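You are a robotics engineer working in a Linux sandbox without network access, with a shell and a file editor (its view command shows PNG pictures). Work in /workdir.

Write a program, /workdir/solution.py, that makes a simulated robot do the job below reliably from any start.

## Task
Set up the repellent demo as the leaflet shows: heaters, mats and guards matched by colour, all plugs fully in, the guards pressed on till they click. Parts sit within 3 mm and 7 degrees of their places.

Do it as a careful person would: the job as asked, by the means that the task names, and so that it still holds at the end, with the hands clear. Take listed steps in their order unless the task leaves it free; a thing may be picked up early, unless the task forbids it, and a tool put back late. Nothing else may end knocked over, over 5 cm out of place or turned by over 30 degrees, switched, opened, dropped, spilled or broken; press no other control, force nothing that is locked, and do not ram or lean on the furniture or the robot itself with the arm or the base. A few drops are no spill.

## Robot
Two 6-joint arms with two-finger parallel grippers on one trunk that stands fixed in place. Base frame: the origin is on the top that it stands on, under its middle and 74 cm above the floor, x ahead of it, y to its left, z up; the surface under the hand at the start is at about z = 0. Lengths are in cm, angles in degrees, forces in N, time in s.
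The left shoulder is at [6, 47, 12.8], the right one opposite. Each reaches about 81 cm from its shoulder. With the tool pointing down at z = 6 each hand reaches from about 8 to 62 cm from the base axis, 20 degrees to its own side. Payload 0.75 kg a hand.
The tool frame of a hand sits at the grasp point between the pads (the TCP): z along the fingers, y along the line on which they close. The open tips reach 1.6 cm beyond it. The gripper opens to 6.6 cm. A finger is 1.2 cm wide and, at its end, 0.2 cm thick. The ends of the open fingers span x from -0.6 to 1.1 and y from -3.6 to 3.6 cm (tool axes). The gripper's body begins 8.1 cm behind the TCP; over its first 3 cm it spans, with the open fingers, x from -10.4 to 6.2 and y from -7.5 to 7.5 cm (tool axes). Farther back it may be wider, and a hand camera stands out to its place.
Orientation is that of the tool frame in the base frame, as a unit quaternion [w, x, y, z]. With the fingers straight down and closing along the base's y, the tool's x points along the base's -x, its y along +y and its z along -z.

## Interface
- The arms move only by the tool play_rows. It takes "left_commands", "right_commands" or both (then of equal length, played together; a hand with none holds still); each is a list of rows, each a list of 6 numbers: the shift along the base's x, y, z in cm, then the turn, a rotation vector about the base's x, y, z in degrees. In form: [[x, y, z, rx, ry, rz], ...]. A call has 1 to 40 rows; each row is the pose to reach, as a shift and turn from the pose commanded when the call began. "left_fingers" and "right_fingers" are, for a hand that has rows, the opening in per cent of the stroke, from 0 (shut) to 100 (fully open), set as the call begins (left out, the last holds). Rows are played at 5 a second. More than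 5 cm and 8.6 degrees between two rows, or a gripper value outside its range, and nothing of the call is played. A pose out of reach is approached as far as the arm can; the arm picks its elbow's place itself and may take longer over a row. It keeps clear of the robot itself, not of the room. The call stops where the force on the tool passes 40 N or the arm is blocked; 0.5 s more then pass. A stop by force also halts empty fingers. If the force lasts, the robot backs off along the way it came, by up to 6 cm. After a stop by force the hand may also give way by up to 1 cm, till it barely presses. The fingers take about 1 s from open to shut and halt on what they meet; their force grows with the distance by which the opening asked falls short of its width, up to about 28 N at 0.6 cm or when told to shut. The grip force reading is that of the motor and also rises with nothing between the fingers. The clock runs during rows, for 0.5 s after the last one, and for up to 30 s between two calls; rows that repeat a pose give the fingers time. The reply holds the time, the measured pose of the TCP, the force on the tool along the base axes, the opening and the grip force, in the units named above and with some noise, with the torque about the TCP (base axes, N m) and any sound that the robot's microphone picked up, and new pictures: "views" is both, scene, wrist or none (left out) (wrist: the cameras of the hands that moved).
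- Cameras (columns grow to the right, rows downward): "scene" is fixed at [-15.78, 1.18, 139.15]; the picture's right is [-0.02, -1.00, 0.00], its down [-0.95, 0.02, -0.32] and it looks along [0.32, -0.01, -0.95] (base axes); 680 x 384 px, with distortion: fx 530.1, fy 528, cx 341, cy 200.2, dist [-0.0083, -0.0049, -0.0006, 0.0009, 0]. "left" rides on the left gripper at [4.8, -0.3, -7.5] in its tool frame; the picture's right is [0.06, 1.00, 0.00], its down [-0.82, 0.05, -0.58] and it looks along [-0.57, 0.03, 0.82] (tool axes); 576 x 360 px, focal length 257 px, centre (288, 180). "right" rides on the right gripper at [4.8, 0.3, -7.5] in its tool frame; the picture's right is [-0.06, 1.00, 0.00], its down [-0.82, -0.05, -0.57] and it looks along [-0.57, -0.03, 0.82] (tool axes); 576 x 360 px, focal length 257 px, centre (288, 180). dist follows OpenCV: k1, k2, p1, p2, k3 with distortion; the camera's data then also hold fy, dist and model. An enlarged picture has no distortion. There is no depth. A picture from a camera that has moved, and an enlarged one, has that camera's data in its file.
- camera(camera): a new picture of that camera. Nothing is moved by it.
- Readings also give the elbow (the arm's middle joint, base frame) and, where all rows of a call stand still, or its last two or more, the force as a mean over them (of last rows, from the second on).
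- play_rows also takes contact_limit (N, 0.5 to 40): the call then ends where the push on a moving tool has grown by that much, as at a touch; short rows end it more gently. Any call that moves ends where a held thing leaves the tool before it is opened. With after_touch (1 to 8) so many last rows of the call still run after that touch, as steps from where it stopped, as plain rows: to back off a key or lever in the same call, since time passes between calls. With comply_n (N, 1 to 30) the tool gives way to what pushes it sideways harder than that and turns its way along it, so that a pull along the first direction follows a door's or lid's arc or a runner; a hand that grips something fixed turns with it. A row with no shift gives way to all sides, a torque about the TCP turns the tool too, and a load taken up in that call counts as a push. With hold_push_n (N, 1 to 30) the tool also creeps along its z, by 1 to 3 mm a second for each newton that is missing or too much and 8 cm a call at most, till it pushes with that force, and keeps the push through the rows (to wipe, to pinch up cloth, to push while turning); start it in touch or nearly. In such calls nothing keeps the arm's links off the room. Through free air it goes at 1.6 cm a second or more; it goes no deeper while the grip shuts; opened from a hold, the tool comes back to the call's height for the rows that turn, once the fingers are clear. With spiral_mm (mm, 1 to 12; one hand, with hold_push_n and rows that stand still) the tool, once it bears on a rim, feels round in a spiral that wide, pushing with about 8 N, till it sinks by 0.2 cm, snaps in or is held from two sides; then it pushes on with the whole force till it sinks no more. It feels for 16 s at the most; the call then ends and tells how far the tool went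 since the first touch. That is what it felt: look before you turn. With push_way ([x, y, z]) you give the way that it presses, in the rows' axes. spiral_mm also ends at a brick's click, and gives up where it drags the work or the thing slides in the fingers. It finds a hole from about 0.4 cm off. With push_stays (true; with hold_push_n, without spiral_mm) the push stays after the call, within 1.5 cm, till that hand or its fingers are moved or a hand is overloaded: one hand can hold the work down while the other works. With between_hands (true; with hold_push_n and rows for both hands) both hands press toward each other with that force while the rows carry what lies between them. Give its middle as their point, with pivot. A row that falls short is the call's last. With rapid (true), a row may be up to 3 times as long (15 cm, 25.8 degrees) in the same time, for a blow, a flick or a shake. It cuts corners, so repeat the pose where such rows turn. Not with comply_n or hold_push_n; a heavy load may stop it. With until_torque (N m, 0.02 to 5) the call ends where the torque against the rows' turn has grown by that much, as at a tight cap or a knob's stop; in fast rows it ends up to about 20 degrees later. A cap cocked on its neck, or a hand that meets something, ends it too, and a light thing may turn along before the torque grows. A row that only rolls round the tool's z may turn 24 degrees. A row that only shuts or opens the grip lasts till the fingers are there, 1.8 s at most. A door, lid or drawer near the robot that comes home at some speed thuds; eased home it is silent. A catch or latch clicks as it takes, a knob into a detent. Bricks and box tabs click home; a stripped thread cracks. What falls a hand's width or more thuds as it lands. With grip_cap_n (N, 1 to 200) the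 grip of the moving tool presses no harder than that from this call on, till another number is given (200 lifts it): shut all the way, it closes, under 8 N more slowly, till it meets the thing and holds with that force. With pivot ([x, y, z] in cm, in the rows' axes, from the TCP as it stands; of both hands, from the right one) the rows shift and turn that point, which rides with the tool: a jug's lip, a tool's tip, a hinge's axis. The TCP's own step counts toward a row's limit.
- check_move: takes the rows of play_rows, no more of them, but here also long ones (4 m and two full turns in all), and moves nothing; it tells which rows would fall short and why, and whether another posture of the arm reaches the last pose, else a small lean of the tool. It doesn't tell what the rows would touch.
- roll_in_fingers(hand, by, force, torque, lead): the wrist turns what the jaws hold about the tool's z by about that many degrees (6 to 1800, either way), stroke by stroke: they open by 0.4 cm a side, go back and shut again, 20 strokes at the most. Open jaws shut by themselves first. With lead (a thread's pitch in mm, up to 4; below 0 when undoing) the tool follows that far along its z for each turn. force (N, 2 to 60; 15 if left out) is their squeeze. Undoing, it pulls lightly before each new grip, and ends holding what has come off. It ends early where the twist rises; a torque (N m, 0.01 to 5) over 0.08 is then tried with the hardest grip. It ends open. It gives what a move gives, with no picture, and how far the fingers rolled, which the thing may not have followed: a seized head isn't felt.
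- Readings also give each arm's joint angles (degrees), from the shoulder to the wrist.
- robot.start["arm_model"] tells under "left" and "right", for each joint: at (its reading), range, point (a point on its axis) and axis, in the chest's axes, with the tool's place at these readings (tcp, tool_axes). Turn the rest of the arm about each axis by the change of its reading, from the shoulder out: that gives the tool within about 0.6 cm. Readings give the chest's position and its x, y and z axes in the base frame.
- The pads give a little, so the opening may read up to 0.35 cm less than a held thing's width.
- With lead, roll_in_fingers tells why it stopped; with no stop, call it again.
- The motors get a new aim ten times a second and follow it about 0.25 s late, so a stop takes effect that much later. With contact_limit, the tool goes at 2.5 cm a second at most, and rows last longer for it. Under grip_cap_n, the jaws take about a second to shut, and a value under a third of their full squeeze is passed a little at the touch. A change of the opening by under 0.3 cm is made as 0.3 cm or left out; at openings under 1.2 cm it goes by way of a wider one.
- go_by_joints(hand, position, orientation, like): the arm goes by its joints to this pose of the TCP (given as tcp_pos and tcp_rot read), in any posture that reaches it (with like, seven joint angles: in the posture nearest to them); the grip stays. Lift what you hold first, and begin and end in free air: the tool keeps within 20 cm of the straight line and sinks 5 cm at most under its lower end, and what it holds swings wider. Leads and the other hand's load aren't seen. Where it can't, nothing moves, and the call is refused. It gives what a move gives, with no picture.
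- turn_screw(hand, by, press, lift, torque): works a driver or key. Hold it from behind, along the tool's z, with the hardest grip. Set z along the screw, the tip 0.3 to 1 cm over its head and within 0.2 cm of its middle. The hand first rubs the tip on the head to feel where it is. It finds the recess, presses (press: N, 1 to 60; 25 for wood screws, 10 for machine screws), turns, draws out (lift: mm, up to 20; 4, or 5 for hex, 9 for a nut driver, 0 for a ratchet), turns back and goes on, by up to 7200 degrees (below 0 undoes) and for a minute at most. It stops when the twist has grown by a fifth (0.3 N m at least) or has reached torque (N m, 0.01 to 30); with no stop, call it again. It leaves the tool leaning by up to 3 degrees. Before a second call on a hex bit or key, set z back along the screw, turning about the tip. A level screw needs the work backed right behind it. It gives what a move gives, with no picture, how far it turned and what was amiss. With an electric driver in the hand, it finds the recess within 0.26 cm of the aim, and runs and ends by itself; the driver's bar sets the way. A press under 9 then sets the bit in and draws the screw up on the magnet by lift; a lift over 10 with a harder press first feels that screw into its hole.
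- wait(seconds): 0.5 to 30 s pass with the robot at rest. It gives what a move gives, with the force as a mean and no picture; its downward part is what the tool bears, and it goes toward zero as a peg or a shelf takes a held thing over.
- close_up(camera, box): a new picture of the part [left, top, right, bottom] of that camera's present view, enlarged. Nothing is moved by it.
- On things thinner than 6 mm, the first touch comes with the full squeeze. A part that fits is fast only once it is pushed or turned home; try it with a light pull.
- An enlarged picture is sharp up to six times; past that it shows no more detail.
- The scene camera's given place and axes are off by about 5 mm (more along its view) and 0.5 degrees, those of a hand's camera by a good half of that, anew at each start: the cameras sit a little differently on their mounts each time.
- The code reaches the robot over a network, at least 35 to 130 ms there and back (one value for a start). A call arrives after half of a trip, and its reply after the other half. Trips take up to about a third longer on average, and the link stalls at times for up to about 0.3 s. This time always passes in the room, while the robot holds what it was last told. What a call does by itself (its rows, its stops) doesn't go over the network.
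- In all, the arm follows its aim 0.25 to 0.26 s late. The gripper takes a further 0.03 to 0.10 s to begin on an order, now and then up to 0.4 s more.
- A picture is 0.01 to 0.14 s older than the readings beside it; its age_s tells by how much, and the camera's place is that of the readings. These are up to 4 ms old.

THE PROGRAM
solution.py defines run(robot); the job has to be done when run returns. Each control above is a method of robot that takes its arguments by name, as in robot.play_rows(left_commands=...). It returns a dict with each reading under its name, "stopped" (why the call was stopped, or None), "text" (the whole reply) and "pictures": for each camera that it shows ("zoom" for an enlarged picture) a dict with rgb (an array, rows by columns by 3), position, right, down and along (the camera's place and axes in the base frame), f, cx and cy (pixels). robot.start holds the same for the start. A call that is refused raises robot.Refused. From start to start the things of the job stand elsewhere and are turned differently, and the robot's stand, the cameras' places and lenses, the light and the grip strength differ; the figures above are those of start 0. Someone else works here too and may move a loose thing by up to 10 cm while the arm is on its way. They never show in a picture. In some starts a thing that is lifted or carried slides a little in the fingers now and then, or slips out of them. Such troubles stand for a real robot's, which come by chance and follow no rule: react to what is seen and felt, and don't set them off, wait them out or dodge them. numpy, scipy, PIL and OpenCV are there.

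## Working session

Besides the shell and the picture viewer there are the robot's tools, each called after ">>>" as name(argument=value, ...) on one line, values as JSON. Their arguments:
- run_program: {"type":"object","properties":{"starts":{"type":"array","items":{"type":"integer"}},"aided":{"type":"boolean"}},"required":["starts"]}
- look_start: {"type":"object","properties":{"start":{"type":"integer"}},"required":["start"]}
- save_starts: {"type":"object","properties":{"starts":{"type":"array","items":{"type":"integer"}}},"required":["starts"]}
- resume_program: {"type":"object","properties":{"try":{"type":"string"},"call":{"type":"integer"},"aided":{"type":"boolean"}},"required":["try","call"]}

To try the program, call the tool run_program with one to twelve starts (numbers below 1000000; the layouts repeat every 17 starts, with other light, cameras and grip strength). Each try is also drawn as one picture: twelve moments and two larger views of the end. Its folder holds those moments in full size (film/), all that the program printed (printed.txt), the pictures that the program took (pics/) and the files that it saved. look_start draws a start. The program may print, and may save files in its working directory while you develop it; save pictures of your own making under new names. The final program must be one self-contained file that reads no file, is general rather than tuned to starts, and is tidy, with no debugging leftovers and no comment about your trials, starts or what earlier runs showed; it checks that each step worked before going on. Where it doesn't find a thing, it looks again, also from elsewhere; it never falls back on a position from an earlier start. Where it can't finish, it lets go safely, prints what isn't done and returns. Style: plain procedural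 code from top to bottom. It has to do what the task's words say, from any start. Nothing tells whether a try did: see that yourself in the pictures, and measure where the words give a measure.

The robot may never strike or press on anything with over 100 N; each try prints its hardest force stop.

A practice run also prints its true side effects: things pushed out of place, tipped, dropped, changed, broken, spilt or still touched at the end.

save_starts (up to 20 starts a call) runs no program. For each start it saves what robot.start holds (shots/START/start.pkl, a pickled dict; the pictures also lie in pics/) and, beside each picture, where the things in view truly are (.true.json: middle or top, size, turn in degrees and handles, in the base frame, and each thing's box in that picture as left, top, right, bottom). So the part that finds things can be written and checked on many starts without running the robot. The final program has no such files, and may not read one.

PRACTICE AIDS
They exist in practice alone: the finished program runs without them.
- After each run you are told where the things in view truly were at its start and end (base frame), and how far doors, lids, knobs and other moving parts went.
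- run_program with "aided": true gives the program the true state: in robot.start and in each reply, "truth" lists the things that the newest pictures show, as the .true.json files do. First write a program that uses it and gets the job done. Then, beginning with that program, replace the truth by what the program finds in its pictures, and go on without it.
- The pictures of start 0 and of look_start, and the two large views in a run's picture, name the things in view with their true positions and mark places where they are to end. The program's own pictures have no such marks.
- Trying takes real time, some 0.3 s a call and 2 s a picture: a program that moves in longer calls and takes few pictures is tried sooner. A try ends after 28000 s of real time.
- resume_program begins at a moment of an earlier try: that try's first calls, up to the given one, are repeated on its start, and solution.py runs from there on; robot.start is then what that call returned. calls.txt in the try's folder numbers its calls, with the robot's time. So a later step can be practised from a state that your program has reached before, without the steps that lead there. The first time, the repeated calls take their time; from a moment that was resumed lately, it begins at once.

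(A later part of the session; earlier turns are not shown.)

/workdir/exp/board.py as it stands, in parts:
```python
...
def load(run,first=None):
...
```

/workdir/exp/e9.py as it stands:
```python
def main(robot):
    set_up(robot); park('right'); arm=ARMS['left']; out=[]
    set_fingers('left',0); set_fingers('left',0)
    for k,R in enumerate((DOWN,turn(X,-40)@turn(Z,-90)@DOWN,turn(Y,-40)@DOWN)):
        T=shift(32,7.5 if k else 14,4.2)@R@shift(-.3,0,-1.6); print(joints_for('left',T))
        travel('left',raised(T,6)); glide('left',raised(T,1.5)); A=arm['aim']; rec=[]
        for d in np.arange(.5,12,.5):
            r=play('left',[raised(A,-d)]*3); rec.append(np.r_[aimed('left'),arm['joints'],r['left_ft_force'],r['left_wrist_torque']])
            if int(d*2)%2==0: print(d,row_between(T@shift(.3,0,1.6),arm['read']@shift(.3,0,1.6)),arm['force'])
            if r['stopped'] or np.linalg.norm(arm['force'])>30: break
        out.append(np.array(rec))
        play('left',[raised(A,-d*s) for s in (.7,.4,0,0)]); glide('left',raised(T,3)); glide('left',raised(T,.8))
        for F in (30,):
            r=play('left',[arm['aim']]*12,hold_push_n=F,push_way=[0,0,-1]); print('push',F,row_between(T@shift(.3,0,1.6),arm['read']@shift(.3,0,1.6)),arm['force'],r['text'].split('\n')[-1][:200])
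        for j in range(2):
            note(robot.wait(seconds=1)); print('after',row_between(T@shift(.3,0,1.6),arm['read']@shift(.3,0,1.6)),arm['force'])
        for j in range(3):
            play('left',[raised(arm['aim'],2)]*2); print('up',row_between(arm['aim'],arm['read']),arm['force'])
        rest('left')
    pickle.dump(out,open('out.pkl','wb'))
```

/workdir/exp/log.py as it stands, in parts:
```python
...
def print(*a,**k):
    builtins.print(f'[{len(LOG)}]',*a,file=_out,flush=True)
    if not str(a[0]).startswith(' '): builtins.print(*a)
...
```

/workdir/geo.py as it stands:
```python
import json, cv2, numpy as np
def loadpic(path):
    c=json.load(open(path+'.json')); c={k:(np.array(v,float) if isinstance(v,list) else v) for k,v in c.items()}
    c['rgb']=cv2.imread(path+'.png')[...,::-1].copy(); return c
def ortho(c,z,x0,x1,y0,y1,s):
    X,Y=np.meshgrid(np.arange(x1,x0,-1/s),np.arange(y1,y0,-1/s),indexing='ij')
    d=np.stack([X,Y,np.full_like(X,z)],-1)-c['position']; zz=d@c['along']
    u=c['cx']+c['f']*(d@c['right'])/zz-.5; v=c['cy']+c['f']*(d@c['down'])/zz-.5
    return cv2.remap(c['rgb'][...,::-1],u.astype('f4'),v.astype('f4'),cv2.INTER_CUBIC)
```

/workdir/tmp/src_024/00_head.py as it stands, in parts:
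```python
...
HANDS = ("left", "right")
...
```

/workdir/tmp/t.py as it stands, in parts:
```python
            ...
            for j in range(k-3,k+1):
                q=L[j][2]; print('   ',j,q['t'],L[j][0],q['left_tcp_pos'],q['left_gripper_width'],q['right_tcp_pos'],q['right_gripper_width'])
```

```bash
cd /workdir; awk -F'[][]' '$2>=340 && $2<=400' runs/025_start47/trace.txt | cut -c1-170 ; echo; awk -F'[][]' '$2>=440 && $2<=475' runs/025_start44/trace.txt | cut -c1-170 | tail -22; echo; awk -F'[][]' '$2>=700 && $2<=790' runs/025_start47/trace.txt | cut -c1-170 | head -40
```

```text
[340]     host 76 0.76 421 [-0.18  0.38  0.27  0.64 -0.27  0.02]
[340]     post 0.036 [  3.46 -16.26  21.28]
[343]     host 77 0.78 450 [-0.16 -0.04 -0.01  0.08  0.32  0.23]
[343]     held 0.63 197 slid [-0.09  0.11 -0.11  0.    0.03 -0.19] off [ 0.75  0.13  2.7   0.27  0.13 -0.02]
[358]      lower [-0.01  0.01 -2.28  0.63  0.55  0.  ] [-0.4  0.9  2.9]
[359]      lower [-0.03  0.05 -2.21  0.81  0.57  0.09] [ 1.4 -2.9  2.3]
[360]      lower [-0.    0.04 -2.08  0.81  0.56  0.1 ] [ 0.4 -0.8  2.3]
[361]      lower [-0.03  0.07 -1.94  0.82  0.56  0.11] [ 0.8 -2.2  2.2]
[362]      lower [ 0.01  0.05 -1.81  0.82  0.49 -0.02] [ 1.4 -1.5  1.9]
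[363]      lower [ 0.   -0.01 -1.68  0.75  0.35 -0.13] [ 1.7 -2.6  1.8]
[364]      lower [-0.01  0.01 -1.52  0.75  0.34 -0.12] [ 1.3 -1.2  2.3]
[365]      lower [-0.04  0.01 -1.47  0.76  0.49 -0.18] [0.3 0.3 3. ]
[366]      lower [-0.05  0.01 -1.29  0.75  0.33 -0.11] [ 1.2 -0.2  2.9]
[367]      lower [-0.06  0.   -1.21  0.95  0.5  -0.08] [ 2.9 -3.6  1.9]
[368]      lower [-0.06  0.02 -1.12  1.03  0.57 -0.1 ] [ 2.3 -3.5  3.3]
[369]      lower [-0.05  0.06 -1.02  1.11  0.63 -0.12] [ 2.8 -4.4  2.5]
[370]      lower [-0.08  0.04 -0.92  1.03  0.56 -0.09] [ 1.6 -3.1  2.7]
[371]      lower [-0.08  0.03 -0.75  1.04  0.55 -0.07] [ 3.3 -3.6  3. ]
[372]      lower [-0.07  0.04 -0.68  1.15  0.59 -0.17] [ 1.9 -3.2  2.4]
[373]      lower [-0.06  0.06 -0.48  1.16  0.58 -0.15] [ 3.  -3.8  3.7]
[374]      lower [-0.07  0.05 -0.26  1.05  0.47 -0.19] [ 1.  -0.6  3.8]
[375]      lower [-0.07  0.06 -0.25  1.05  0.47 -0.19] [0.  1.2 5.7]
[376]      lower [-0.06  0.08 -0.25  1.15  0.36 -0.22] [-0.7  5.5  6.5]
[377]      lower [-0.06  0.1  -0.25  1.3   0.35 -0.21] [-1.9  4.9  8.9]
[378]      lower [-0.06  0.11 -0.24  1.34  0.38 -0.14] [0.1 4.5 8.8]
[379]      lower [-0.07  0.15 -0.22  1.6   0.4  -0.22] [-0.3  2.7  9.2]
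[380]      lower [-0.05  0.18 -0.22  1.77  0.21 -0.22] [-1.   7.1 11.4]
[382]     host 78 0.65 56 [-0.82 -0.17 -0.28 -0.06  0.73 -0.28]
[384]     host 79 0.71 364 [-0.14 -0.03 -0.05  0.16  0.33  0.18]
[384]     held 0.7 182 slid [ 0.08  0.04  0.18  0.23  2.82 -0.21] off [ 0.03  0.03  0.15  1.19 -0.28  0.54]
[385]      push 16 0.0 [ 2.1 -2.8 12.9] None
[386]      push 20 0.02 [ 5.2 -9.2 15.2] snap
[400]   inspect lemon mat [80, 81] 0.83 [ 40.44 -36.53   4.68] tilt 179
[400] lemon mat right width 0.3 tilt 35 final True 3.3 call 400

[443]      lower [-0.04  0.04 -1.45  1.23  0.77 -0.23] [ 1.6 -3.4  2.5]
[444]      lower [-0.01  0.06 -1.42  1.3   0.69 -0.2 ] [ 1.7 -1.3  1.8]
[445]      lower [-0.01  0.05 -1.3   1.37  0.77 -0.23] [ 1.9 -2.   2.6]
[446]      lower [-0.    0.06 -1.2   1.51  0.84 -0.27] [ 1.6 -3.5  3.1]
[447]      lower [-0.02  0.05 -1.12  1.51  0.91 -0.12] [ 0.4 -0.9  3. ]
[448]      lower [-0.02  0.06 -0.92  1.47  0.94 -0.05] [ 0.8 -1.4  2.1]
[449]      lower [ 0.01  0.07 -0.69  1.4   0.8  -0.16] [ 0.5 -1.8  3.8]
[450]      lower [-0.03  0.09 -0.55  1.47  0.73 -0.13] [-1.8  2.2  2.5]
[451]      lower [-0.02  0.07 -0.46  1.4   0.8  -0.16] [ 1.1 -1.8  2.6]
[452]      lower [-0.03  0.06 -0.31  1.39  0.8  -0.16] [ 1.7 -0.4  2.3]
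[453]      lower [-0.01  0.07 -0.21  1.39  0.87 -0.01] [ 1.1 -1.4  3.6]
[454]      lower [-0.01  0.08 -0.2   1.5   0.76 -0.05] [0.3 0.7 5.5]
[455]      lower [-0.01  0.1  -0.19  1.75  0.59 -0.24] [1.7 0.1 7.4]
[456]      lower [-0.02  0.12 -0.19  1.82  0.66 -0.28] [0.4 0.5 8.5]
[457]      lower [-0.02  0.15 -0.18  2.    0.7  -0.21] [0.2 2.5 8.5]
[458]      lower [-0.03  0.19 -0.2   2.07  0.77 -0.24] [-0.8  3.8  8.1]
[459]      lower [-0.02  0.22 -0.19  2.29  0.7  -0.39] [ 0.2  1.7 10.4]
[461]     host 87 0.78 85 [-0.13 -0.07 -0.18  0.23  0.01  0.08]
[463]     host 88 0.78 412 [-0.11  0.01 -0.01  0.06 -0.37 -0.05]
[463]     held 0.85 215 slid [ 0.05  0.06  0.    0.19  1.83 -0.28] off [ 0.03 -0.05  0.17 -0.48 -0.45  0.36]
[464]      push 16 0.0 [ 1.7 -1.5 12. ] None
[465]      push 20 0.01 [-1.  -7.2 12.3] snap

[700]     host 119 0.83 348 [ 0.01 -0.22 -0.04 -0.06  0.24 -0.09]
[700]     post 0.039 [ -5.2  -24.49  10.11]
[703]     host 120 0.8 300 [-0.33  0.2  -0.01 -0.24  0.87  0.39]
[703]     post 0.035 [-18.66 -10.77  27.58]
[706]     host 121 0.79 529 [-0.17  0.15  0.07 -0.08  0.66 -0.01]
[706]     held 0.73 270 slid [-0.16 -0.12  0.04  0.02 -0.14  0.04] off [ 0.03  0.25  3.68 -0.16 -0.36  0.09]
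[715]      lower [ 0.02  0.04 -1.16  0.06 -0.13  0.12] [ 1.2 -1.3  2.7]
[716]      lower [-0.    0.05 -0.99  0.07 -0.02  0.14] [ 0.7 -1.9  3.3]
[717]      lower [ 0.02  0.02 -0.84 -0.05 -0.13  0.03] [ 1.5 -2.1  3.4]
[718]      lower [ 0.03  0.03 -0.68 -0.05 -0.14  0.16] [ 1.1 -1.6  2.9]
[719]      lower [ 0.04  0.1  -0.55  0.3  -0.05  0.18] [ 3.4 -4.8  9.6]
[720]      lower [ 0.03  0.11 -0.53  0.3  -0.05  0.19] [ 1.7 -4.1 11.5]
[720]   blocked lemon guard [ 0.03  0.11 -0.53  0.3  -0.05  0.19]
[725]      lower [-0.06  0.05 -1.07 -0.16 -0.    0.01] [ 3.5 -4.7  2. ]
[726]      lower [ 0.02 -0.06 -0.86 -0.27 -0.    0.14] [ 3.9 -4.7  2. ]
[727]      lower [ 0.   -0.03 -0.77 -0.16 -0.01  0.15] [ 4.7 -5.8  2. ]
[728]      lower [-0.   -0.01 -0.75 -0.16 -0.01  0.15] [ 3.1 -4.6  1.5]
[729]      lower [-0.02  0.02 -0.72 -0.04  0.1   0.16] [ 2.6 -3.7  3.3]
[730]      lower [-0.06  0.06 -0.61  0.2   0.2   0.07] [ 3.  -3.8  2.6]
[731]      lower [-0.06  0.09 -0.58  0.32  0.3   0.07] [ 4.9 -6.2  9.6]
[732]      lower [-0.03  0.1  -0.56  0.44  0.3   0.08] [ 4.3 -5.5 11.3]
[732]   blocked lemon guard [-0.03  0.1  -0.56  0.44  0.3   0.08]
[741]      lower [-0.05  0.06 -1.25  0.3   0.2   0.01] [ 4.8 -3.9  2.3]
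[742]      lower [-0.02  0.03 -1.04  0.19  0.2   0.03] [ 3.2 -4.4  1.8]
[743]      lower [ 0.02 -0.05 -0.91  0.19  0.2   0.04] [ 4.  -6.2  0.8]
[744]      lower [-0.03  0.04 -0.83  0.43  0.3   0.06] [ 3.4 -4.9  2. ]
[745]      lower [-0.04  0.05 -0.81  0.43  0.3   0.06] [ 2.1 -3.5  2. ]
[746]      lower [-0.04  0.02 -0.66  0.44  0.41  0.08] [ 3.1 -4.9  6.5]
[747]      lower [-0.03  0.03 -0.66  0.55  0.4   0.08] [ 3.3 -4.6 10.5]
[747]   blocked lemon guard [-0.13  0.   -0.66  0.55  0.4   0.08]
[752]      lower [ 0.02 -0.03 -0.98 -0.03  0.1   0.03] [ 3.6 -6.1  0.8]
[753]      lower [-0.02  0.   -0.97  0.09  0.21  0.04] [ 4.6 -6.6  0.9]
[754]      lower [-0.01 -0.   -0.85  0.2   0.2  -0.06] [ 4.3 -6.2  1.3]
[755]      lower [-0.03  0.03 -0.8   0.32  0.31  0.06] [ 4.1 -5.2  0.5]
[756]      lower [ 0.01  0.02 -0.67  0.33  0.31  0.08] [ 4.4 -5.2  4.7]
[757]      lower [ 0.    0.02 -0.66  0.33  0.3   0.19] [ 4.1 -5.2  6.2]
[758]      lower [ 0.01  0.02 -0.66  0.44  0.29  0.2 ] [ 3.5 -3.8  5.7]
[759]      lower [-0.02  0.05 -0.66  0.56  0.4   0.32] [ 3.9 -4.2  9.3]
[760]      lower [-0.01  0.04 -0.66  0.67  0.39  0.32] [ 2.9 -4.3 10.3]
[760]   blocked lemon guard [ 0.08 -0.   -0.66  0.67  0.39  0.32]
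```

```bash
cd /workdir; for s in 42 43 44 45 46 47; do echo $s $(grep blocked runs/025_start$s/trace.txt | awk '{print $3,$4}' | sed 's/\[.*//' | uniq -c | tr -s ' \n' ' '); done; awk -F'[][]' '$2>=895 && $2<=1165' runs/025_start44/trace.txt | grep -v "     lower" | cut -c1-170 | head -70
```

```text
42
43 3 iris heater 1 lemon guard
44 11 iris guard
45 2 rose heater 1 rose mat
46 1 cover
47 7 lemon guard 3 iris guard
[895]   inspect iris guard [153, 154] 0.94 [15.35  1.46  0.74] tilt 90
[895] iris guard right width 3.6 tilt 35 final True 5.7 call 895
[900]    confirm 155 0.98 [-0.07 -0.09 -0.09 -0.02  0.13  0.03]
[903]    confirm 156 1.0 [-0.01 -0.01 -0.01  0.05  0.05 -0.01]
[914]    at grasp [-0.01 -0.03 -0.06 -0.1  -0.17  0.22] [-0.8  2.   3.6]
[915]    closed 3.53 [-0.05  0.07 -0.04 -0.08 -0.12 -0.05] [ 0.6 -2.8  6.4]
[918]    lifted 3.53 [-0.6 -0.1 -5.7]
[922]     host 157 0.89 543 [ 0.15 -0.01  0.04  0.05 -0.15 -0.03]
[922]     post 0.039 [12.35 11.12 21.28]
[925]     host 158 0.71 588 [ 0.2   0.15 -0.21 -0.12 -0.19  0.02]
[925]     post 0.033 [-24.12  21.71  13.11]
[928]     host 159 0.86 621 [ 0.03 -0.1   0.02  0.08  0.23  0.14]
[928]     held 0.74 269 slid [-0.24  0.03  0.28 -0.06 -0.06  0.18] off [-0.2   0.01  4.82  1.31 -0.09  0.26]
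[944]   blocked iris guard [-0.04 -0.09 -0.46  0.23  0.73 -0.23]
[965]   blocked iris guard [-0.1  -0.01 -0.41 -0.35  0.85 -0.26]
[984]     host 160 0.9 555 [ 0.14 -0.    0.04  0.04 -0.12 -0.04]
[986]     host 161 0.76 513 [ 0.04 -0.1   0.03  0.08  0.25  0.13]
[986]     held 0.72 98 slid [ 0.16 -0.04 -0.31 -0.04 -4.04 -0.09] off [0.03 0.   0.65 0.4  3.4  0.32]
[986]   not in iris guard
[991]     host 162 0.86 519 [ 0.14 -0.02  0.03  0.04 -0.14 -0.03]
[991]     post 0.038 [12.35 11.12 21.28]
[994]     host 163 0.7 515 [ 0.17  0.14 -0.18 -0.08 -0.2   0.  ]
[994]     post 0.033 [-24.12  21.71  13.11]
[997]     host 164 0.86 603 [ 0.01 -0.13  0.02  0.06  0.23  0.12]
[997]     held 0.69 239 slid [-0.15  0.05  0.29 -0.   -1.14 -0.21] off [-0.1  -0.19  4.08  0.47  1.06  0.42]
[1022]     host 165 0.9 572 [ 0.14 -0.03  0.06  0.02 -0.02 -0.07]
[1024]     host 166 0.72 430 [-0.   -0.11  0.05  0.04  0.29  0.09]
[1024]     held 0.49 52 slid [ 0.12  0.06  0.38  0.04 27.85 -0.11] off [  1.56  -0.03  -0.13   0.32 -28.77  -0.42]
[1024]   not in iris guard
[1030]     host 167 0.73 415 [ 0.15  0.    0.01 -0.19 -0.55 -0.02]
[1030]     post 0.039 [ 8.76 19.69 27.58]
[1033]     host 168 0.76 754 [ 0.16  0.16 -0.29  0.04  0.01 -0.02]
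[1033]     post 0.032 [-26.58   8.64  21.06]
[1036]     host 169 0.9 720 [ 0.15 -0.17  0.11  0.05  0.24  0.12]
[1036]     held 0.67 189 slid [  0.22  -0.02  -0.72  -0.08 -19.43  -0.33] off [-0.5  -0.21  5.    0.11 20.23 -1.15]
[1056]   blocked iris guard [-0.04  0.04 -0.97 -0.77  0.54 -0.28]
[1068]   blocked iris guard [-0.03 -0.1  -0.96 -0.15  0.16  0.43]
[1083]   blocked iris guard [-0.09  0.02 -0.98 -0.25  0.68 -0.04]
[1092]   blocked iris guard [-0.02 -0.12 -0.98  0.23  0.52 -0.06]
[1107]   blocked iris guard [ 0.09  0.08 -0.97 -0.33  0.53  0.3 ]
[1122]   blocked iris guard [-0.16 -0.04 -0.96 -0.44  0.68 -0.21]
[1132]   blocked iris guard [ 0.1  -0.16 -0.97  0.06  0.3   0.13]
[1133]   not in iris guard
[1135] Trouble: the iris guard doesn't go in.
[1136] Trouble: the left arm has no free way.
[1160]   inspect iris guard [170, 171] 0.93 [ 16.31 -16.3   -0.16] tilt 0
[1160] iris guard right width 1.8 tilt 15 final True 1.5 call 1160
[1164]    confirm 172 1.0 [-0.04 -0.01  0.15 -0.   -0.    0.02]
```

```bash
cd /workdir; cat tmp/t5.py; cat tmp/stops.py; ./py - <<'E'
from dev import *
L=pickle.load(open('runs/025_start47/log.pkl','rb'))
for k in range(385,397):
    n,kw,r=L[k]
    h='left' if 'left_commands' in kw else 'right'
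    rows=np.array(kw.get(h+'_commands',[[0]*6]))
    print(k,n,h,len(rows),kw.get(h+'_fingers'),rows[:3].round(1).tolist(),r.get(h+'_tcp_pos'),r.get(h+'_ft_force'),r.get('stopped'))
E
```

```text
from dev import *
class R: pass
run=sys.argv[1]
r=R(); r.start=pickle.load(open('shots/9/start.pkl','rb')); set_up(r)
V=views(run); D=pickle.load(open(run+'/dbg.pkl','rb'))
ims=[]
for k in map(int,sys.argv[2:]):
    name,host,vs,held,hp=next(d for d in D if k in [i for i,_ in d[2]])
    for i,pose in vs:
        v=getview(V[i]); v['pose']=pose
        im=draw(v,[(MODELS[name],held,[(MODELS[host],hp)]),(MODELS[host],hp,[(MODELS[name],held)])],s=2)
        ims.append(cv2.resize(im,(768,480),interpolation=cv2.INTER_AREA))
while len(ims)%2: ims.append(ims[0]*0)
cv2.imwrite('tmp/a.png',np.vstack([np.hstack(ims[i:i+2]) for i in range(0,len(ims),2)]))
from dev import *
class R: pass
r=R(); r.start=pickle.load(open('shots/9/start.pkl','rb')); set_up(r)
run=sys.argv[1]
L=pickle.load(open(run+'/log.pkl','rb'))
for i,(n,kw,r) in enumerate(L):
    if r.get('stopped') or 'out of reach' in r['text']:
        h='left' if 'left_commands' in kw else 'right'
        print(i+1,h,len(kw[h+'_commands']),[l[:330] for l in r['text'].split('\n') if 'reach' in l or 'stopp' in l],'\n   pos',r[h+'_tcp_pos'],r[h+'_joint angles'],inverse(h,rp(r,h)),r[h+'_ft_force'],'last row',np.array(kw[h+'_commands'][-1]))
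385 play_rows left 2 None [[-0.0, 0.2, -0.6, 0.6, 0.0, -0.1], [-0.0, 0.4, -1.1, 1.2, 0.1, -0.3]] [32.71, -11.06, 7.6] [5.2, -9.2, 15.2] None
386 play_rows left 2 None [[0.3, -0.3, 0.9, -1.0, -0.3, 0.5], [0.6, -0.5, 1.7, -2.1, -0.6, 1.0]] [32.73, -11.05, 7.6] [-3.7, 6.2, 11.7] None
387 play_rows left 2 None [[-0.0, -0.2, 0.6, -0.6, -0.0, 0.1], [-0.0, -0.3, 1.1, -1.2, -0.0, 0.1]] [32.74, -11.05, 7.6] [-5.6, 8.1, 5.3] None
388 play_rows left 2 None [[-0.2, -0.1, 0.2, -0.2, 0.1, -0.1], [-0.3, -0.1, 0.4, -0.3, 0.3, -0.3]] [32.74, -11.05, 7.61] [-3.1, 9.9, 2.4] None
389 play_rows left 5 96.96969696969697 [[0.0, 0.0, 0.0, 0.0, 0.0, 0.0], [0.0, 0.0, 0.0, 0.0, 0.0, 0.0], [0.0, 0.0, 0.0, 0.0, 0.0, 0.0]] [32.76, -11.05, 7.62] [-1.7, 1.0, 0.3] None
390 play_rows left 4 None [[0.0, 0.7, 0.1, 0.3, 0.2, 0.1], [0.1, 1.4, 0.2, 0.6, 0.4, 0.2], [0.0, 2.3, 0.9, 0.6, 0.4, 0.2]] [32.53, -8.33, 6.85] [14.9, -30.8, -10.6] None
391 play_rows left 33 None [[0.0, -0.2, 2.3, -0.4, -0.1, -0.2], [0.1, -0.2, 4.6, -0.6, -0.4, -0.2], [2.2, 2.0, 5.7, 0.0, 0.6, 2.2]] [32.3, -8.33, 6.98] [-1.6, -0.2, -1.6] stopped in row 2 (left hand): the force on the tool passed its limit at 58 N (the readings are from after the stop); the commanded pose is now the measured one
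392 play_rows right 20 None [[-0.1, -0.0, -0.2, -0.1, 0.2, -0.1], [0.8, -2.7, 0.3, -2.0, -0.5, -5.7], [1.3, -5.4, 0.8, -3.8, -1.2, -11.3]] [21.91, -58.52, 26.49] [2.6, -2.5, 4.1] None
393 play_rows left 33 None [[0.1, -0.1, 2.8, -0.7, -0.2, -0.2], [0.1, -0.1, 5.5, -1.2, -0.6, -0.2], [2.2, 2.1, 6.6, -0.6, 0.4, 2.2]] [22.46, 58.04, 27.4] [3.7, 2.5, 3.6] None
394 play_rows right 15 None [[0.0, 0.0, 0.0, -0.0, 0.0, 0.1], [1.8, 0.5, -0.4, 2.6, 0.9, 5.5], [3.6, 1.2, -0.9, 5.3, 1.8, 10.9]] [40.93, -44.71, 16.35] [-6.7, 0.6, -1.7] None
395 wait right 1 None [[0, 0, 0, 0, 0, 0]] [40.95, -44.71, 16.37] [-7.2, 1.0, -1.4] None
396 close_up right 1 None [[0, 0, 0, 0, 0, 0]] None None None
```

```bash
cd /workdir; ./py - <<'E'
import re,glob
for f in sorted(glob.glob('runs/025_*/trace.txt')):
    cur=None; seq=[]
    for l in open(f):
        m=re.match(r'\[\d+\] (\w+ guard) \w+ width ([\d.]+) tilt (\d+) final True',l)
        if m: cur=m.groups(); seq=[]; print(f[9:16],cur)
        elif re.match(r'\[\d+\] (card|\w+ guard)',l): cur=None
        if cur and 'lower' in l:
            v=[float(x) for x in re.findall(r'-?\d+\.\d*',l)]
            seq.append((v[2],v[8]))
        elif cur and seq:
            print('    ',' '.join(f'{-z:.2f}:{f:.0f}' for z,f in seq[-9:]), 'BLOCKED' if 'blocked' in l else ''); seq=[]
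E
```

```text
start42 ('lemon guard', '3.6', '0')
     0.99:3 0.82:3 0.69:2 0.62:4 0.46:3 0.29:3 0.13:3 0.06:8 0.05:11 
start42 ('iris guard', '3.6', '50')
     0.55:3 0.40:4 0.25:3 0.11:3 -0.04:6 -0.05:6 -0.05:8 -0.06:9 -0.06:10 
start42 ('rose guard', '3.6', '45')
     0.88:4 0.77:3 0.67:3 0.42:4 0.39:4 0.34:5 0.34:6 0.33:8 0.33:11 
start43 ('lemon guard', '3.6', '45')
     1.01:3 0.84:1 0.75:2 0.63:2 0.62:5 0.62:7 0.62:7 0.62:10 0.61:12 BLOCKED
     0.22:2 0.17:1 0.15:2 0.08:6 0.07:8 0.08:8 0.08:9 0.08:9 0.06:14 
start43 ('iris guard', '3.6', '35')
     1.17:3 1.07:3 0.90:3 0.76:3 0.63:3 0.42:3 0.29:3 0.10:5 0.08:10 
start43 ('rose guard', '3.6', '35')
     1.11:3 1.01:4 0.77:4 0.62:4 0.54:4 0.36:4 0.24:5 0.23:9 0.22:11 
start44 ('lemon guard', '3.6', '0')
     0.91:3 0.69:2 0.61:3 0.44:3 0.27:4 0.22:4 0.08:4 -0.00:6 -0.02:11 
start44 ('iris guard', '3.6', '35')
     1.14:3 0.85:2 0.82:1 0.73:1 0.67:2 0.51:3 0.47:10 0.46:13 BLOCKED
     0.65:2 0.47:1 0.47:1 0.40:5 0.40:8 0.41:7 0.41:7 0.41:8 0.41:11 BLOCKED
     0.55:2 0.53:2 0.49:2 0.43:6 0.43:4 0.42:7 0.34:9 0.34:10 0.30:10 
     0.31:3 0.16:3 0.10:3 -0.08:3 -0.16:5 -0.16:5 -0.16:6 -0.19:8 -0.22:13 
     1.49:1 1.48:2 1.42:2 1.32:3 1.04:2 0.98:6 0.98:9 0.98:9 0.97:11 BLOCKED
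     1.35:1 1.17:3 0.97:3 0.96:11 BLOCKED
     0.98:3 0.98:4 0.97:5 0.99:2 0.99:6 0.99:9 0.98:13 BLOCKED
     0.98:11 BLOCKED
     0.98:6 0.98:7 0.98:9 0.97:8 0.97:6 0.97:10 0.96:10 0.97:11 BLOCKED
     1.23:3 1.22:2 1.17:4 0.95:4 0.94:9 0.94:10 0.96:11 BLOCKED
     0.97:4 0.97:11 BLOCKED
     0.79:4 0.66:3 0.47:4 0.39:4 0.23:3 0.10:9 0.10:10 
start44 ('iris guard', '1.8', '15')
     1.07:4 0.90:4 0.82:4 0.65:12 BLOCKED
     0.98:2 0.81:3 0.69:7 0.69:9 0.69:10 0.70:7 0.70:9 0.68:10 0.66:11 BLOCKED
     0.76:3 0.57:4 0.54:3 0.48:3 0.39:2 0.23:4 0.17:1 0.10:7 0.08:11 
start44 ('rose guard', '3.6', '35')
     0.72:3 0.64:4 0.38:3 0.31:3 0.21:4 0.09:4 0.08:7 0.07:9 0.07:10 
start45 ('lemon guard', '3.6', '35')
     0.84:2 0.62:4 0.53:6 0.32:4 0.23:4 0.16:3 0.05:4 0.02:8 0.00:12 
start45 ('iris guard', '3.6', '50')
     0.86:3 0.75:4 0.58:3 0.48:2 0.35:4 0.35:5 0.34:6 0.33:9 0.31:11 
start45 ('rose guard', '3.6', '40')
     0.88:4 0.77:3 0.68:4 0.52:4 0.41:5 0.29:5 0.29:9 0.28:10 0.28:14 
start46 ('lemon guard', '3.6', '35')
     1.12:-0 1.05:2 0.95:4 0.87:3 0.69:3 0.56:3 0.39:3 0.36:7 0.36:10 
start46 ('iris guard', '3.6', '45')
     0.81:4 0.56:2 0.44:3 0.34:3 0.30:2 0.26:6 0.25:9 0.25:8 0.23:11 
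start46 ('rose guard', '3.6', '35')
     0.74:4 0.54:2 0.41:3 0.31:4 0.17:4 0.14:6 0.12:10 0.12:9 0.14:14 
start47 ('lemon guard', '3.6', '0')
     1.16:3 0.99:3 0.84:3 0.68:3 0.55:10 0.53:12 BLOCKED
     1.07:2 0.86:2 0.77:2 0.75:2 0.72:3 0.61:3 0.58:10 0.56:11 BLOCKED
     1.25:2 1.04:2 0.91:1 0.83:2 0.81:2 0.66:6 0.66:10 BLOCKED
     0.98:1 0.97:1 0.85:1 0.80:0 0.67:5 0.66:6 0.66:6 0.66:9 0.66:10 BLOCKED
     1.26:3 1.08:4 0.97:3 0.85:4 0.67:3 0.58:9 0.57:12 BLOCKED
     1.18:1 0.95:2 0.94:2 0.86:2 0.69:1 0.67:6 0.66:9 0.66:10 0.65:11 BLOCKED
     1.30:3 1.10:4 1.03:2 0.96:4 0.73:2 0.69:10 0.68:13 BLOCKED
     0.71:3 0.69:2 0.52:4 0.47:3 0.38:4 0.26:4 0.07:4 -0.03:6 -0.06:11 
start47 ('iris guard', '3.6', '45')
     1.04:3 0.80:2 0.62:3 0.59:5 0.59:5 0.57:8 0.56:9 0.51:9 0.48:10 BLOCKED
     0.84:2 0.84:2 0.68:2 0.63:3 0.61:4 0.61:6 0.61:7 0.60:10 0.56:11 BLOCKED
     0.94:2 0.72:1 0.76:1 0.74:2 0.72:4 0.71:8 0.66:7 0.65:9 0.65:12 BLOCKED
     0.69:3 0.66:4 0.65:5 0.56:6 0.56:8 0.40:6 0.21:6 0.09:7 0.09:11 
start47 ('rose guard', '3.6', '55')
     0.63:3 0.56:3 0.40:3 0.24:3 0.17:4 0.16:5 0.16:6 0.15:9 0.14:12 
```

```bash
cd /workdir; ./py tmp/t5.py runs/025_start47 119 122
```

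```text
(no output)
```

View /workdir/tmp/a.png

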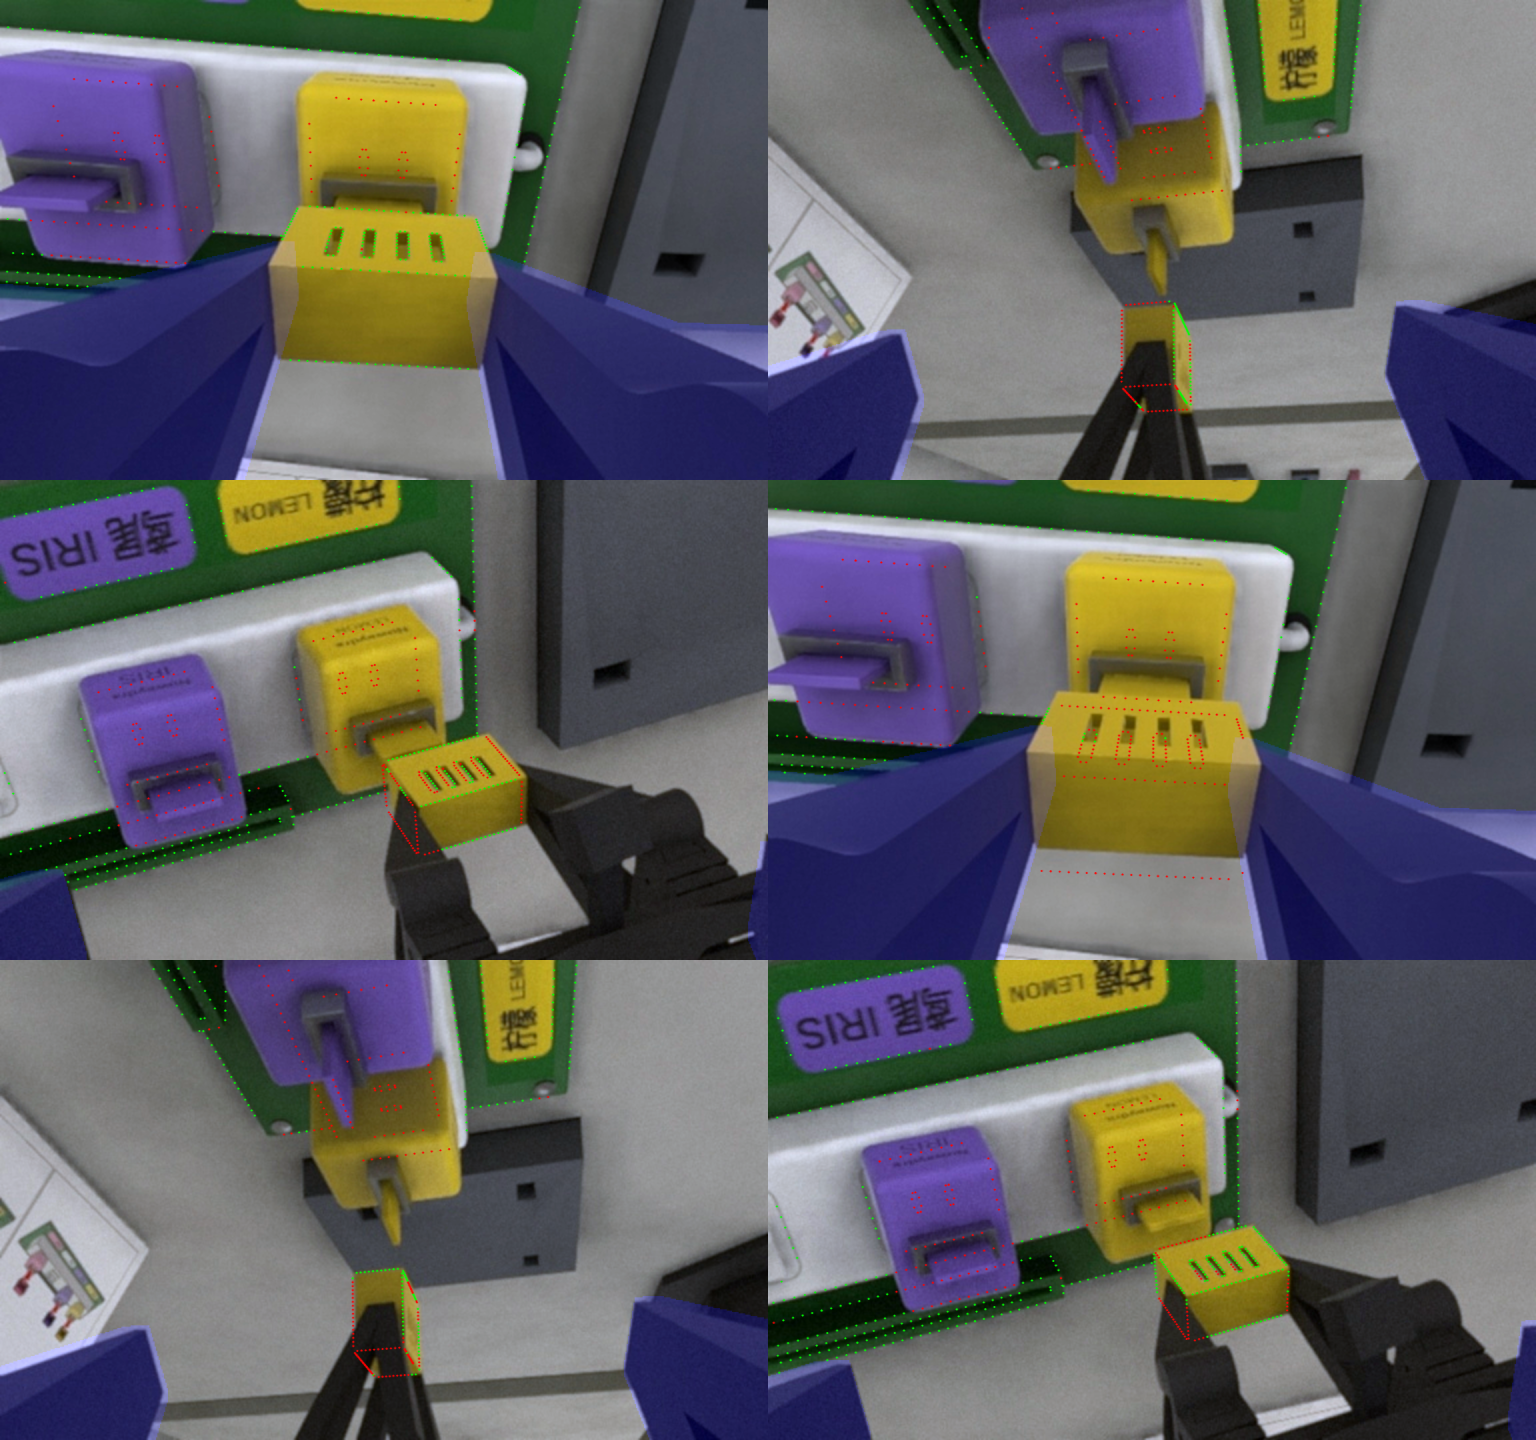

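```bash
cd /workdir; ./py - <<'E'
from dev import *
L=pickle.load(open('runs/025_start47/log.pkl','rb'))
for k in list(range(697,708))+list(range(800,814)):
    n,kw,r=L[k]
    print(k,n,[ (h,len(kw[h+'_commands'])) for h in HANDS if h+'_commands' in kw],r.get('t'),r.get('left_tcp_pos'),r.get('left_ft_force'),r.get('left_gripper_width'))
print()
# drift between own view and last watcher view over all runs
import re
for run in sorted(glob.glob('runs/025_*')):
    L=pickle.load(open(run+'/log.pkl','rb')); out=[]
    T=[l for l in open(run+'/trace.txt') if re.search(r'host|held|final',l)]
    hand=None; first=None
    for l in T:
        k=int(l[1:l.index(']')])
        if 'final' in l: hand='left' if ' left ' in l else 'right'; first=None
        elif 'host' in l and first is None: first=k
        elif 'held' in l:
            pos=[np.array(L[j][2][hand+'_tcp_pos']) for j in range(first-2,k) if hand+'_tcp_pos' in L[j][2]]
            out.append(np.linalg.norm(pos[-1]-pos[0])); first=None
    print(run[-2:],np.array(out))
E
```

```text
697 play_rows [('left', 2)] 1074.6 [32.17, 12.05, 14.6] [6.0, -8.1, 1.4] 3.47
698 wait [] 1075.6 [32.15, 12.09, 14.53] [6.6, -6.7, 1.7] 3.47
699 close_up [] None None None None
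700 play_rows [('right', 25)] 1081.5 [32.1, 12.15, 14.51] [2.9, -3.9, 0.0] 3.47
701 wait [] 1082.6 [32.1, 12.15, 14.51] [4.2, -5.4, 0.6] 3.47
702 close_up [] None None None None
703 play_rows [('right', 28)] 1089.0 [32.09, 12.19, 14.56] [2.4, -3.4, -0.2] 3.47
704 wait [] 1090.1 [32.11, 12.2, 14.57] [2.6, -2.5, -0.7] 3.47
705 close_up [] None None None None
706 play_rows [('left', 1)] 1091.3 [32.05, 12.13, 14.72] [-5.3, 7.5, -2.7] 3.47
707 play_rows [('left', 1)] 1092.1 [32.2, 11.92, 14.68] [-0.5, 1.5, 1.7] 3.47
800 play_rows [('left', 1)] 1185.6 [31.88, 11.98, 11.58] [1.9, -1.2, 12.9] 3.47
801 play_rows [('left', 3)] 1186.8 [31.77, 12.08, 11.9] [-0.8, 0.2, 0.2] 3.47
802 play_rows [('left', 4)] 1188.2 [31.66, 12.25, 13.67] [-0.2, 0.6, -4.6] 3.47
803 play_rows [('left', 1)] 1188.9 [32.19, 11.94, 14.95] [-1.3, 1.0, -3.8] 3.47
804 wait [] 1190.0 [32.2, 11.93, 15.03] [-0.7, 0.8, -5.1] 3.47
805 close_up [] None None None None
806 play_rows [('right', 30)] 1196.9 [32.29, 11.86, 15.34] [0.5, -0.8, -2.0] 3.47
807 wait [] 1198.0 [32.29, 11.86, 15.37] [0.8, -1.5, -3.0] 3.47
808 close_up [] None None None None
809 play_rows [('right', 29)] 1204.6 [32.29, 11.84, 15.53] [1.2, -1.4, -1.3] 3.47
810 wait [] 1205.7 [32.29, 11.84, 15.55] [0.8, -1.8, -0.8] 3.47
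811 close_up [] None None None None
812 play_rows [('left', 2)] 1209.2 [32.22, 11.76, 14.95] [4.1, -4.1, 2.3] 3.47
813 play_rows [('left', 1)] 1209.9 [32.04, 11.82, 14.51] [4.5, -5.2, 2.9] 3.47

42 [0.5  0.   0.4  0.   0.36 0.02 0.58 0.   0.39 0.   0.41 0.   0.15 0.   0.1  0.   0.22 0.   0.19 0.   0.46 0.01 0.48 0.01]
43 [0.35 0.01 0.21 0.   0.5  0.01 0.38 0.   0.43 0.   0.43 0.01 0.17 0.   0.12 0.01 0.22 0.   0.22 0.   0.17 0.  ]
44 [0.44 0.   0.5  0.02 0.31 0.   0.43 0.   0.1  0.   0.43 0.05 0.09 0.   0.11 0.   0.25 0.   0.45 0.01 0.47 0.   0.21 0.42 0.   0.35 0.01 0.13 0.01]
45 [0.23 0.01 0.33 0.   0.37 0.01 0.38 0.   0.4  0.   0.36 0.   0.13 0.01 0.45 0.01 0.32 0.01 0.21 0.01 0.2  0.01]
46 [0.29 0.   0.2  0.   0.29 0.01 0.3  0.   0.14 0.01 0.41 0.   0.16 0.01 0.33 0.01 0.19 0.   0.39 0.   0.22 0.02]
47 [0.49 0.   0.38 0.01 0.24 0.01 0.45 0.01 0.46 0.01 0.34 0.   0.18 0.   0.12 0.54 0.01 0.11 0.01 0.21 0.01 0.12 0.01]
```

```bash
cd /workdir; awk -F'[][]' '$2>=1095' runs/025_start43/trace.txt | cut -c1-170 | tail -22; echo; awk -F'[][]' '($2>=478 && $2<=530) || ($2>=984 && $2<=1025)' runs/025_start45/trace.txt | cut -c1-170 ; ./py - <<'E'
from dev import *
L=pickle.load(open('runs/025_start45/log.pkl','rb'))
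for k in range(486,498):
    n,kw,r=L[k]
    print(k,n,[ (h,np.array(kw[h+'_commands'][-1]).round(1)) for h in HANDS if h+'_commands' in kw],r.get('t'),r.get('right_tcp_pos'),r.get('right_ft_force'),r.get('right_gripper_width'))
E
grep -h "seated" runs/025_*/trace.txt | cut -c1-120
```

```text
[1097]      lower [-0.03 -0.03 -0.36 -0.9   0.63  0.2 ] [1.9 2.4 2.3]
[1098]      lower [-0.02 -0.01 -0.18 -0.9   0.62  0.19] [2.6 3.7 1.8]
[1099]      lower [-0.05 -0.03 -0.14 -0.98  0.7   0.19] [4.  6.1 5.8]
[1100]      lower [-0.06 -0.13 -0.07 -1.07  0.78  0.19] [4.7 7.7 6.2]
[1101]      lower [-0.04 -0.21 -0.02 -1.24  0.94  0.18] [4.6 6.1 7.5]
[1102]      lower [-0.02 -0.22 -0.02 -1.31  0.85  0.18] [ 5.2  6.6 11. ]
[1104]     host 158 0.77 212 [-0.06  0.13  0.01 -0.17 -0.06  0.07]
[1106]     host 159 0.73 547 [ 0.04 -0.02  0.05 -0.02  0.    0.04]
[1106]     held 0.87 94 slid [ 0.02  0.01  0.05 -0.17  1.45  0.03] off [-0.03 -0.07 -0.08 -0.14 -0.73 -0.28]
[1107]      push 14 0.0 [ 1.6  1.5 10.2] None
[1108]      push 15 0.01 [ 0.9  0.  12.1] None
[1109]      push 15 0.01 [-1.3 -1.2 13. ] None
[1110]      push 15 0.02 [ 2.1  5.4 16.3] None
[1116]     host 160 0.71 256 [-0.08  0.09 -0.   -0.13 -0.05 -0.13]
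[1118]     host 161 0.71 530 [ 0.05 -0.04  0.07 -0.02  0.03  0.05]
[1118]   seated card 0.61 [-0.27 -0.    0.46 -0.02 -0.7   0.  ] False
[1118] Trouble: the card is not fully in.
[1128]   inspect card [162, 163] 0.69 [32.99 -5.44  0.81] tilt 2
[1131]   inspect card [162, 163, 164] 0.67 [33.04 -5.37  0.75] tilt 2
[1133]     host 165 0.9 596 [-0.05  0.14 -0.03  0.2   0.2  -0.02]
[1133]   seated card 0.59 [ 0.04  0.02 -0.22 -0.34 -2.14 -0.1 ] False
[1134] The demo is set up.

[481]   inspect lemon mat [87, 88] 0.88 [ 33.49 -43.75   1.03] tilt 0
[481] lemon mat right width 0.3 tilt 15 final True 3.1 call 481
[486]    confirm 89 0.93 [-0.2   0.09 -0.12 -0.    0.01  0.11]
[489]    confirm 90 0.94 [ 0.01  0.2  -0.01 -0.   -0.   -0.22]
[496]    at grasp [-0.44  0.13 -0.62  0.21  1.31  0.13] [ 2.9 -2.9 12.9]
[496] Trouble: the fingers met something on their way to the lemon mat.
[505]   inspect lemon mat [91, 92] 0.94 [ 33.53 -43.78   5.01] tilt 180
[505] lemon mat right width 0.3 tilt 10 final True 2.2 call 505
[510]    confirm 93 0.88 [ 0.14 -0.02 -0.13  0.    0.03  0.07]
[513]    confirm 94 0.97 [ 0.01 -0.04 -0.08 -0.01  0.01 -0.56]
[517]    at grasp [ 0.01 -0.04 -0.02  0.02 -0.03  0.11] [ 1.8 -0.2  3. ]
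[518]    closed 0.17 [ 0.06 -0.02 -0.    0.01 -0.01 -0.14] [-3.2 -3.  13.2]
[521]    lifted 0.16 [-0.5  0.9 -5.4]
[526]     host 95 0.87 264 [ 0.32 -0.   -0.07 -0.09 -0.26 -0.07]
[526]     post 0.042 [-21.43  -2.25  27.58]
[529]     host 96 0.88 582 [-0.02 -0.14  0.06 -0.11 -0.26  0.05]
[529]     post 0.033 [10.18 22.87 10.11]
[986]   inspect card [155, 156] 0.92 [ 38.16 -36.49   0.19] tilt 1
[986] card right width 0.3 tilt 5 final True 0.5 call 986
[990]    confirm 157 0.89 [-0.03  0.01  0.01  0.   -0.   -0.04]
[993]    confirm 158 0.49 [ 0.06 -0.01 -0.05  0.01 -0.04 -1.06]
[993] Trouble: the card is not where it was.
[1001]   inspect card [159, 160] 0.93 [ 38.34 -36.42   0.3 ] tilt 1
[1001] card right width 0.3 tilt 0 final True 0.6 call 1001
[1005]    confirm 161 0.79 [-0.01  0.1  -0.15 -0.01  0.06 -0.4 ]
[1008]    confirm 162 0.7 [-0.02  0.06 -0.12 -0.    0.02  0.07]
[1012]    at grasp [ 0.02  0.01 -0.06  0.05 -0.27  0.04] [1.5 1.3 4.2]
[1013]    closed 0.19 [ 0.09  0.1   0.02  0.37 -0.23 -0.05] [-2.5 -1.6 10.6]
[1016]    lifted 0.18 [-0.3 -0.9 -5.6]
[1020]     host 163 0.76 270 [ 0.31 -0.   -0.1  -0.37 -0.02 -0.06]
[1020]     post 0.07 [18.6  16.75 10.11]
[1023]     host 164 0.8 458 [ 0.06 -0.08 -0.05  0.09  0.19 -0.15]
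[1023]     held 0.62 122 slid [-0.29  0.16  0.33 -0.08 -0.37  0.43] off [-0.32 -0.43  2.27 -0.54  0.18 -0.51]
486 play_rows [('right', array([-0.6,  1.2, -4.6,  2.1,  0.6, -1. ]))] 844.2 [33.23, -44.57, 8.57] [0.6, -0.9, 4.5] 2.05
487 wait [] 845.3 [33.21, -44.56, 8.52] [2.0, -0.3, 3.5] 2.05
488 close_up [] None None None None
489 play_rows [('right', array([-0.1,  0.3, -1.1, -0.4,  0.6, -0.7]))] 846.5 [33.09, -44.25, 7.41] [1.1, -0.9, 3.7] 2.05
490 play_rows [('right', array([ 0.3, -0.1,  0.5, -0.4, -0.7,  0.3]))] 847.3 [33.03, -44.19, 7.35] [-3.7, 0.5, -1.5] 2.05
491 play_rows [('right', array([ 0.2, -0.1,  0.4, -0.1, -0.7,  0.2]))] 848.1 [33.03, -44.28, 7.42] [-1.8, 0.3, -4.4] 2.05
492 play_rows [('right', array([ 0.2,  0. ,  0.3,  0. , -0.6,  0.1]))] 849.0 [33.15, -44.3, 7.49] [-0.5, -0.3, -4.7] 2.05
493 play_rows [('right', array([-0.6,  0.6, -2.5,  0.1,  1.2,  0.2]))] 850.0 [33.04, -43.83, 6.12] [2.2, -1.0, 4.5] 2.05
494 play_rows [('right', array([ 0. ,  0. , -0.1,  0. ,  0.1, -0.2]))] 850.9 [33.14, -43.8, 6.01] [1.1, -1.4, 6.3] 2.05
495 play_rows [('right', array([-0.1,  0.1, -0.6,  0.1,  0.1, -0.1]))] 851.8 [33.43, -43.74, 5.87] [2.9, -2.9, 12.9] 2.05
496 play_rows [('right', array([ 0.9, -1.4,  5.3, -0.7, -2.8, -0.7]))] 853.6 [33.45, -44.8, 9.47] [-0.4, 0.6, -4.8] 2.05
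497 play_rows [('right', array([ -11.5,  -13.5,   16.5,   -1.9,    1.7, -138.4]))] 859.3 [22.47, -58.32, 26.32] [1.3, 0.2, -5.2] 2.05
[461]   seated lemon mat 0.84 [-0.02  0.01 -0.03 -0.2  -0.24  0.11] False
[533]   seated iris mat 0.91 [-0.02  0.07 -0.    0.09 -0.45 -0.54] False
[617]   seated rose mat 0.87 [ 0.02  0.02 -0.01 -0.25  0.01 -0.22] False
[987]   seated card 0.7 [ 0.02 -0.05 -0.16  0.07  1.92  0.08] False
[580]   seated lemon mat 0.88 [ 0.01  0.04  0.01 -0.24  0.34 -0.19] False
[664]   seated iris mat 0.87 [ 0.    0.03 -0.02 -0.32 -0.09 -0.49] False
[737]   seated rose mat 0.88 [-0.    0.02  0.03 -0.08 -0.19 -0.38] False
[1118]   seated card 0.61 [-0.27 -0.    0.46 -0.02 -0.7   0.  ] False
[1133]   seated card 0.59 [ 0.04  0.02 -0.22 -0.34 -2.14 -0.1 ] False
[654]   seated iris mat 0.89 [ 0.01  0.03 -0.02  0.03  0.12 -0.29] False
[730]   seated rose mat 0.85 [ 0.    0.02 -0.01 -0.15  0.21 -0.24] False
[1458]   seated card 0.75 [-0.03  0.02 -0.09 -0.07  2.5  -0.25] False
[572]   seated lemon mat 0.88 [ 0.01  0.03  0.   -0.18  0.34 -0.83] False
[652]   seated iris mat 0.85 [ 0.02  0.03 -0.02 -0.17  0.15 -0.54] False
[745]   seated rose mat 0.84 [ 0.02  0.02 -0.02 -0.25  0.01 -0.81] False
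[1068]   seated card 0.73 [-0.02  0.   -0.08  0.07  1.59 -0.51] False
[481]   seated lemon mat 0.85 [ 0.    0.01 -0.05 -0.32 -0.05 -0.8 ] False
[565]   seated iris mat 0.89 [-0.03  0.   -0.04  0.01 -0.3  -1.  ] False
[644]   seated rose mat 0.9 [ 0.02  0.02 -0.02 -0.12 -0.05 -0.71] False
[1019]   seated card 0.8 [ 0.01 -0.03 -0.08 -0.55 -1.87 -0.02] False
[542]   seated iris mat 0.84 [-0.03  0.   -0.06 -0.09 -0.   -0.62] False
[617]   seated rose mat 0.76 [-0.01  0.03 -0.04 -0.33 -0.14 -0.16] False
[1117]   seated card 0.63 [-0.06  0.02 -0.12  0.44 -1.17 -0.18] False
```

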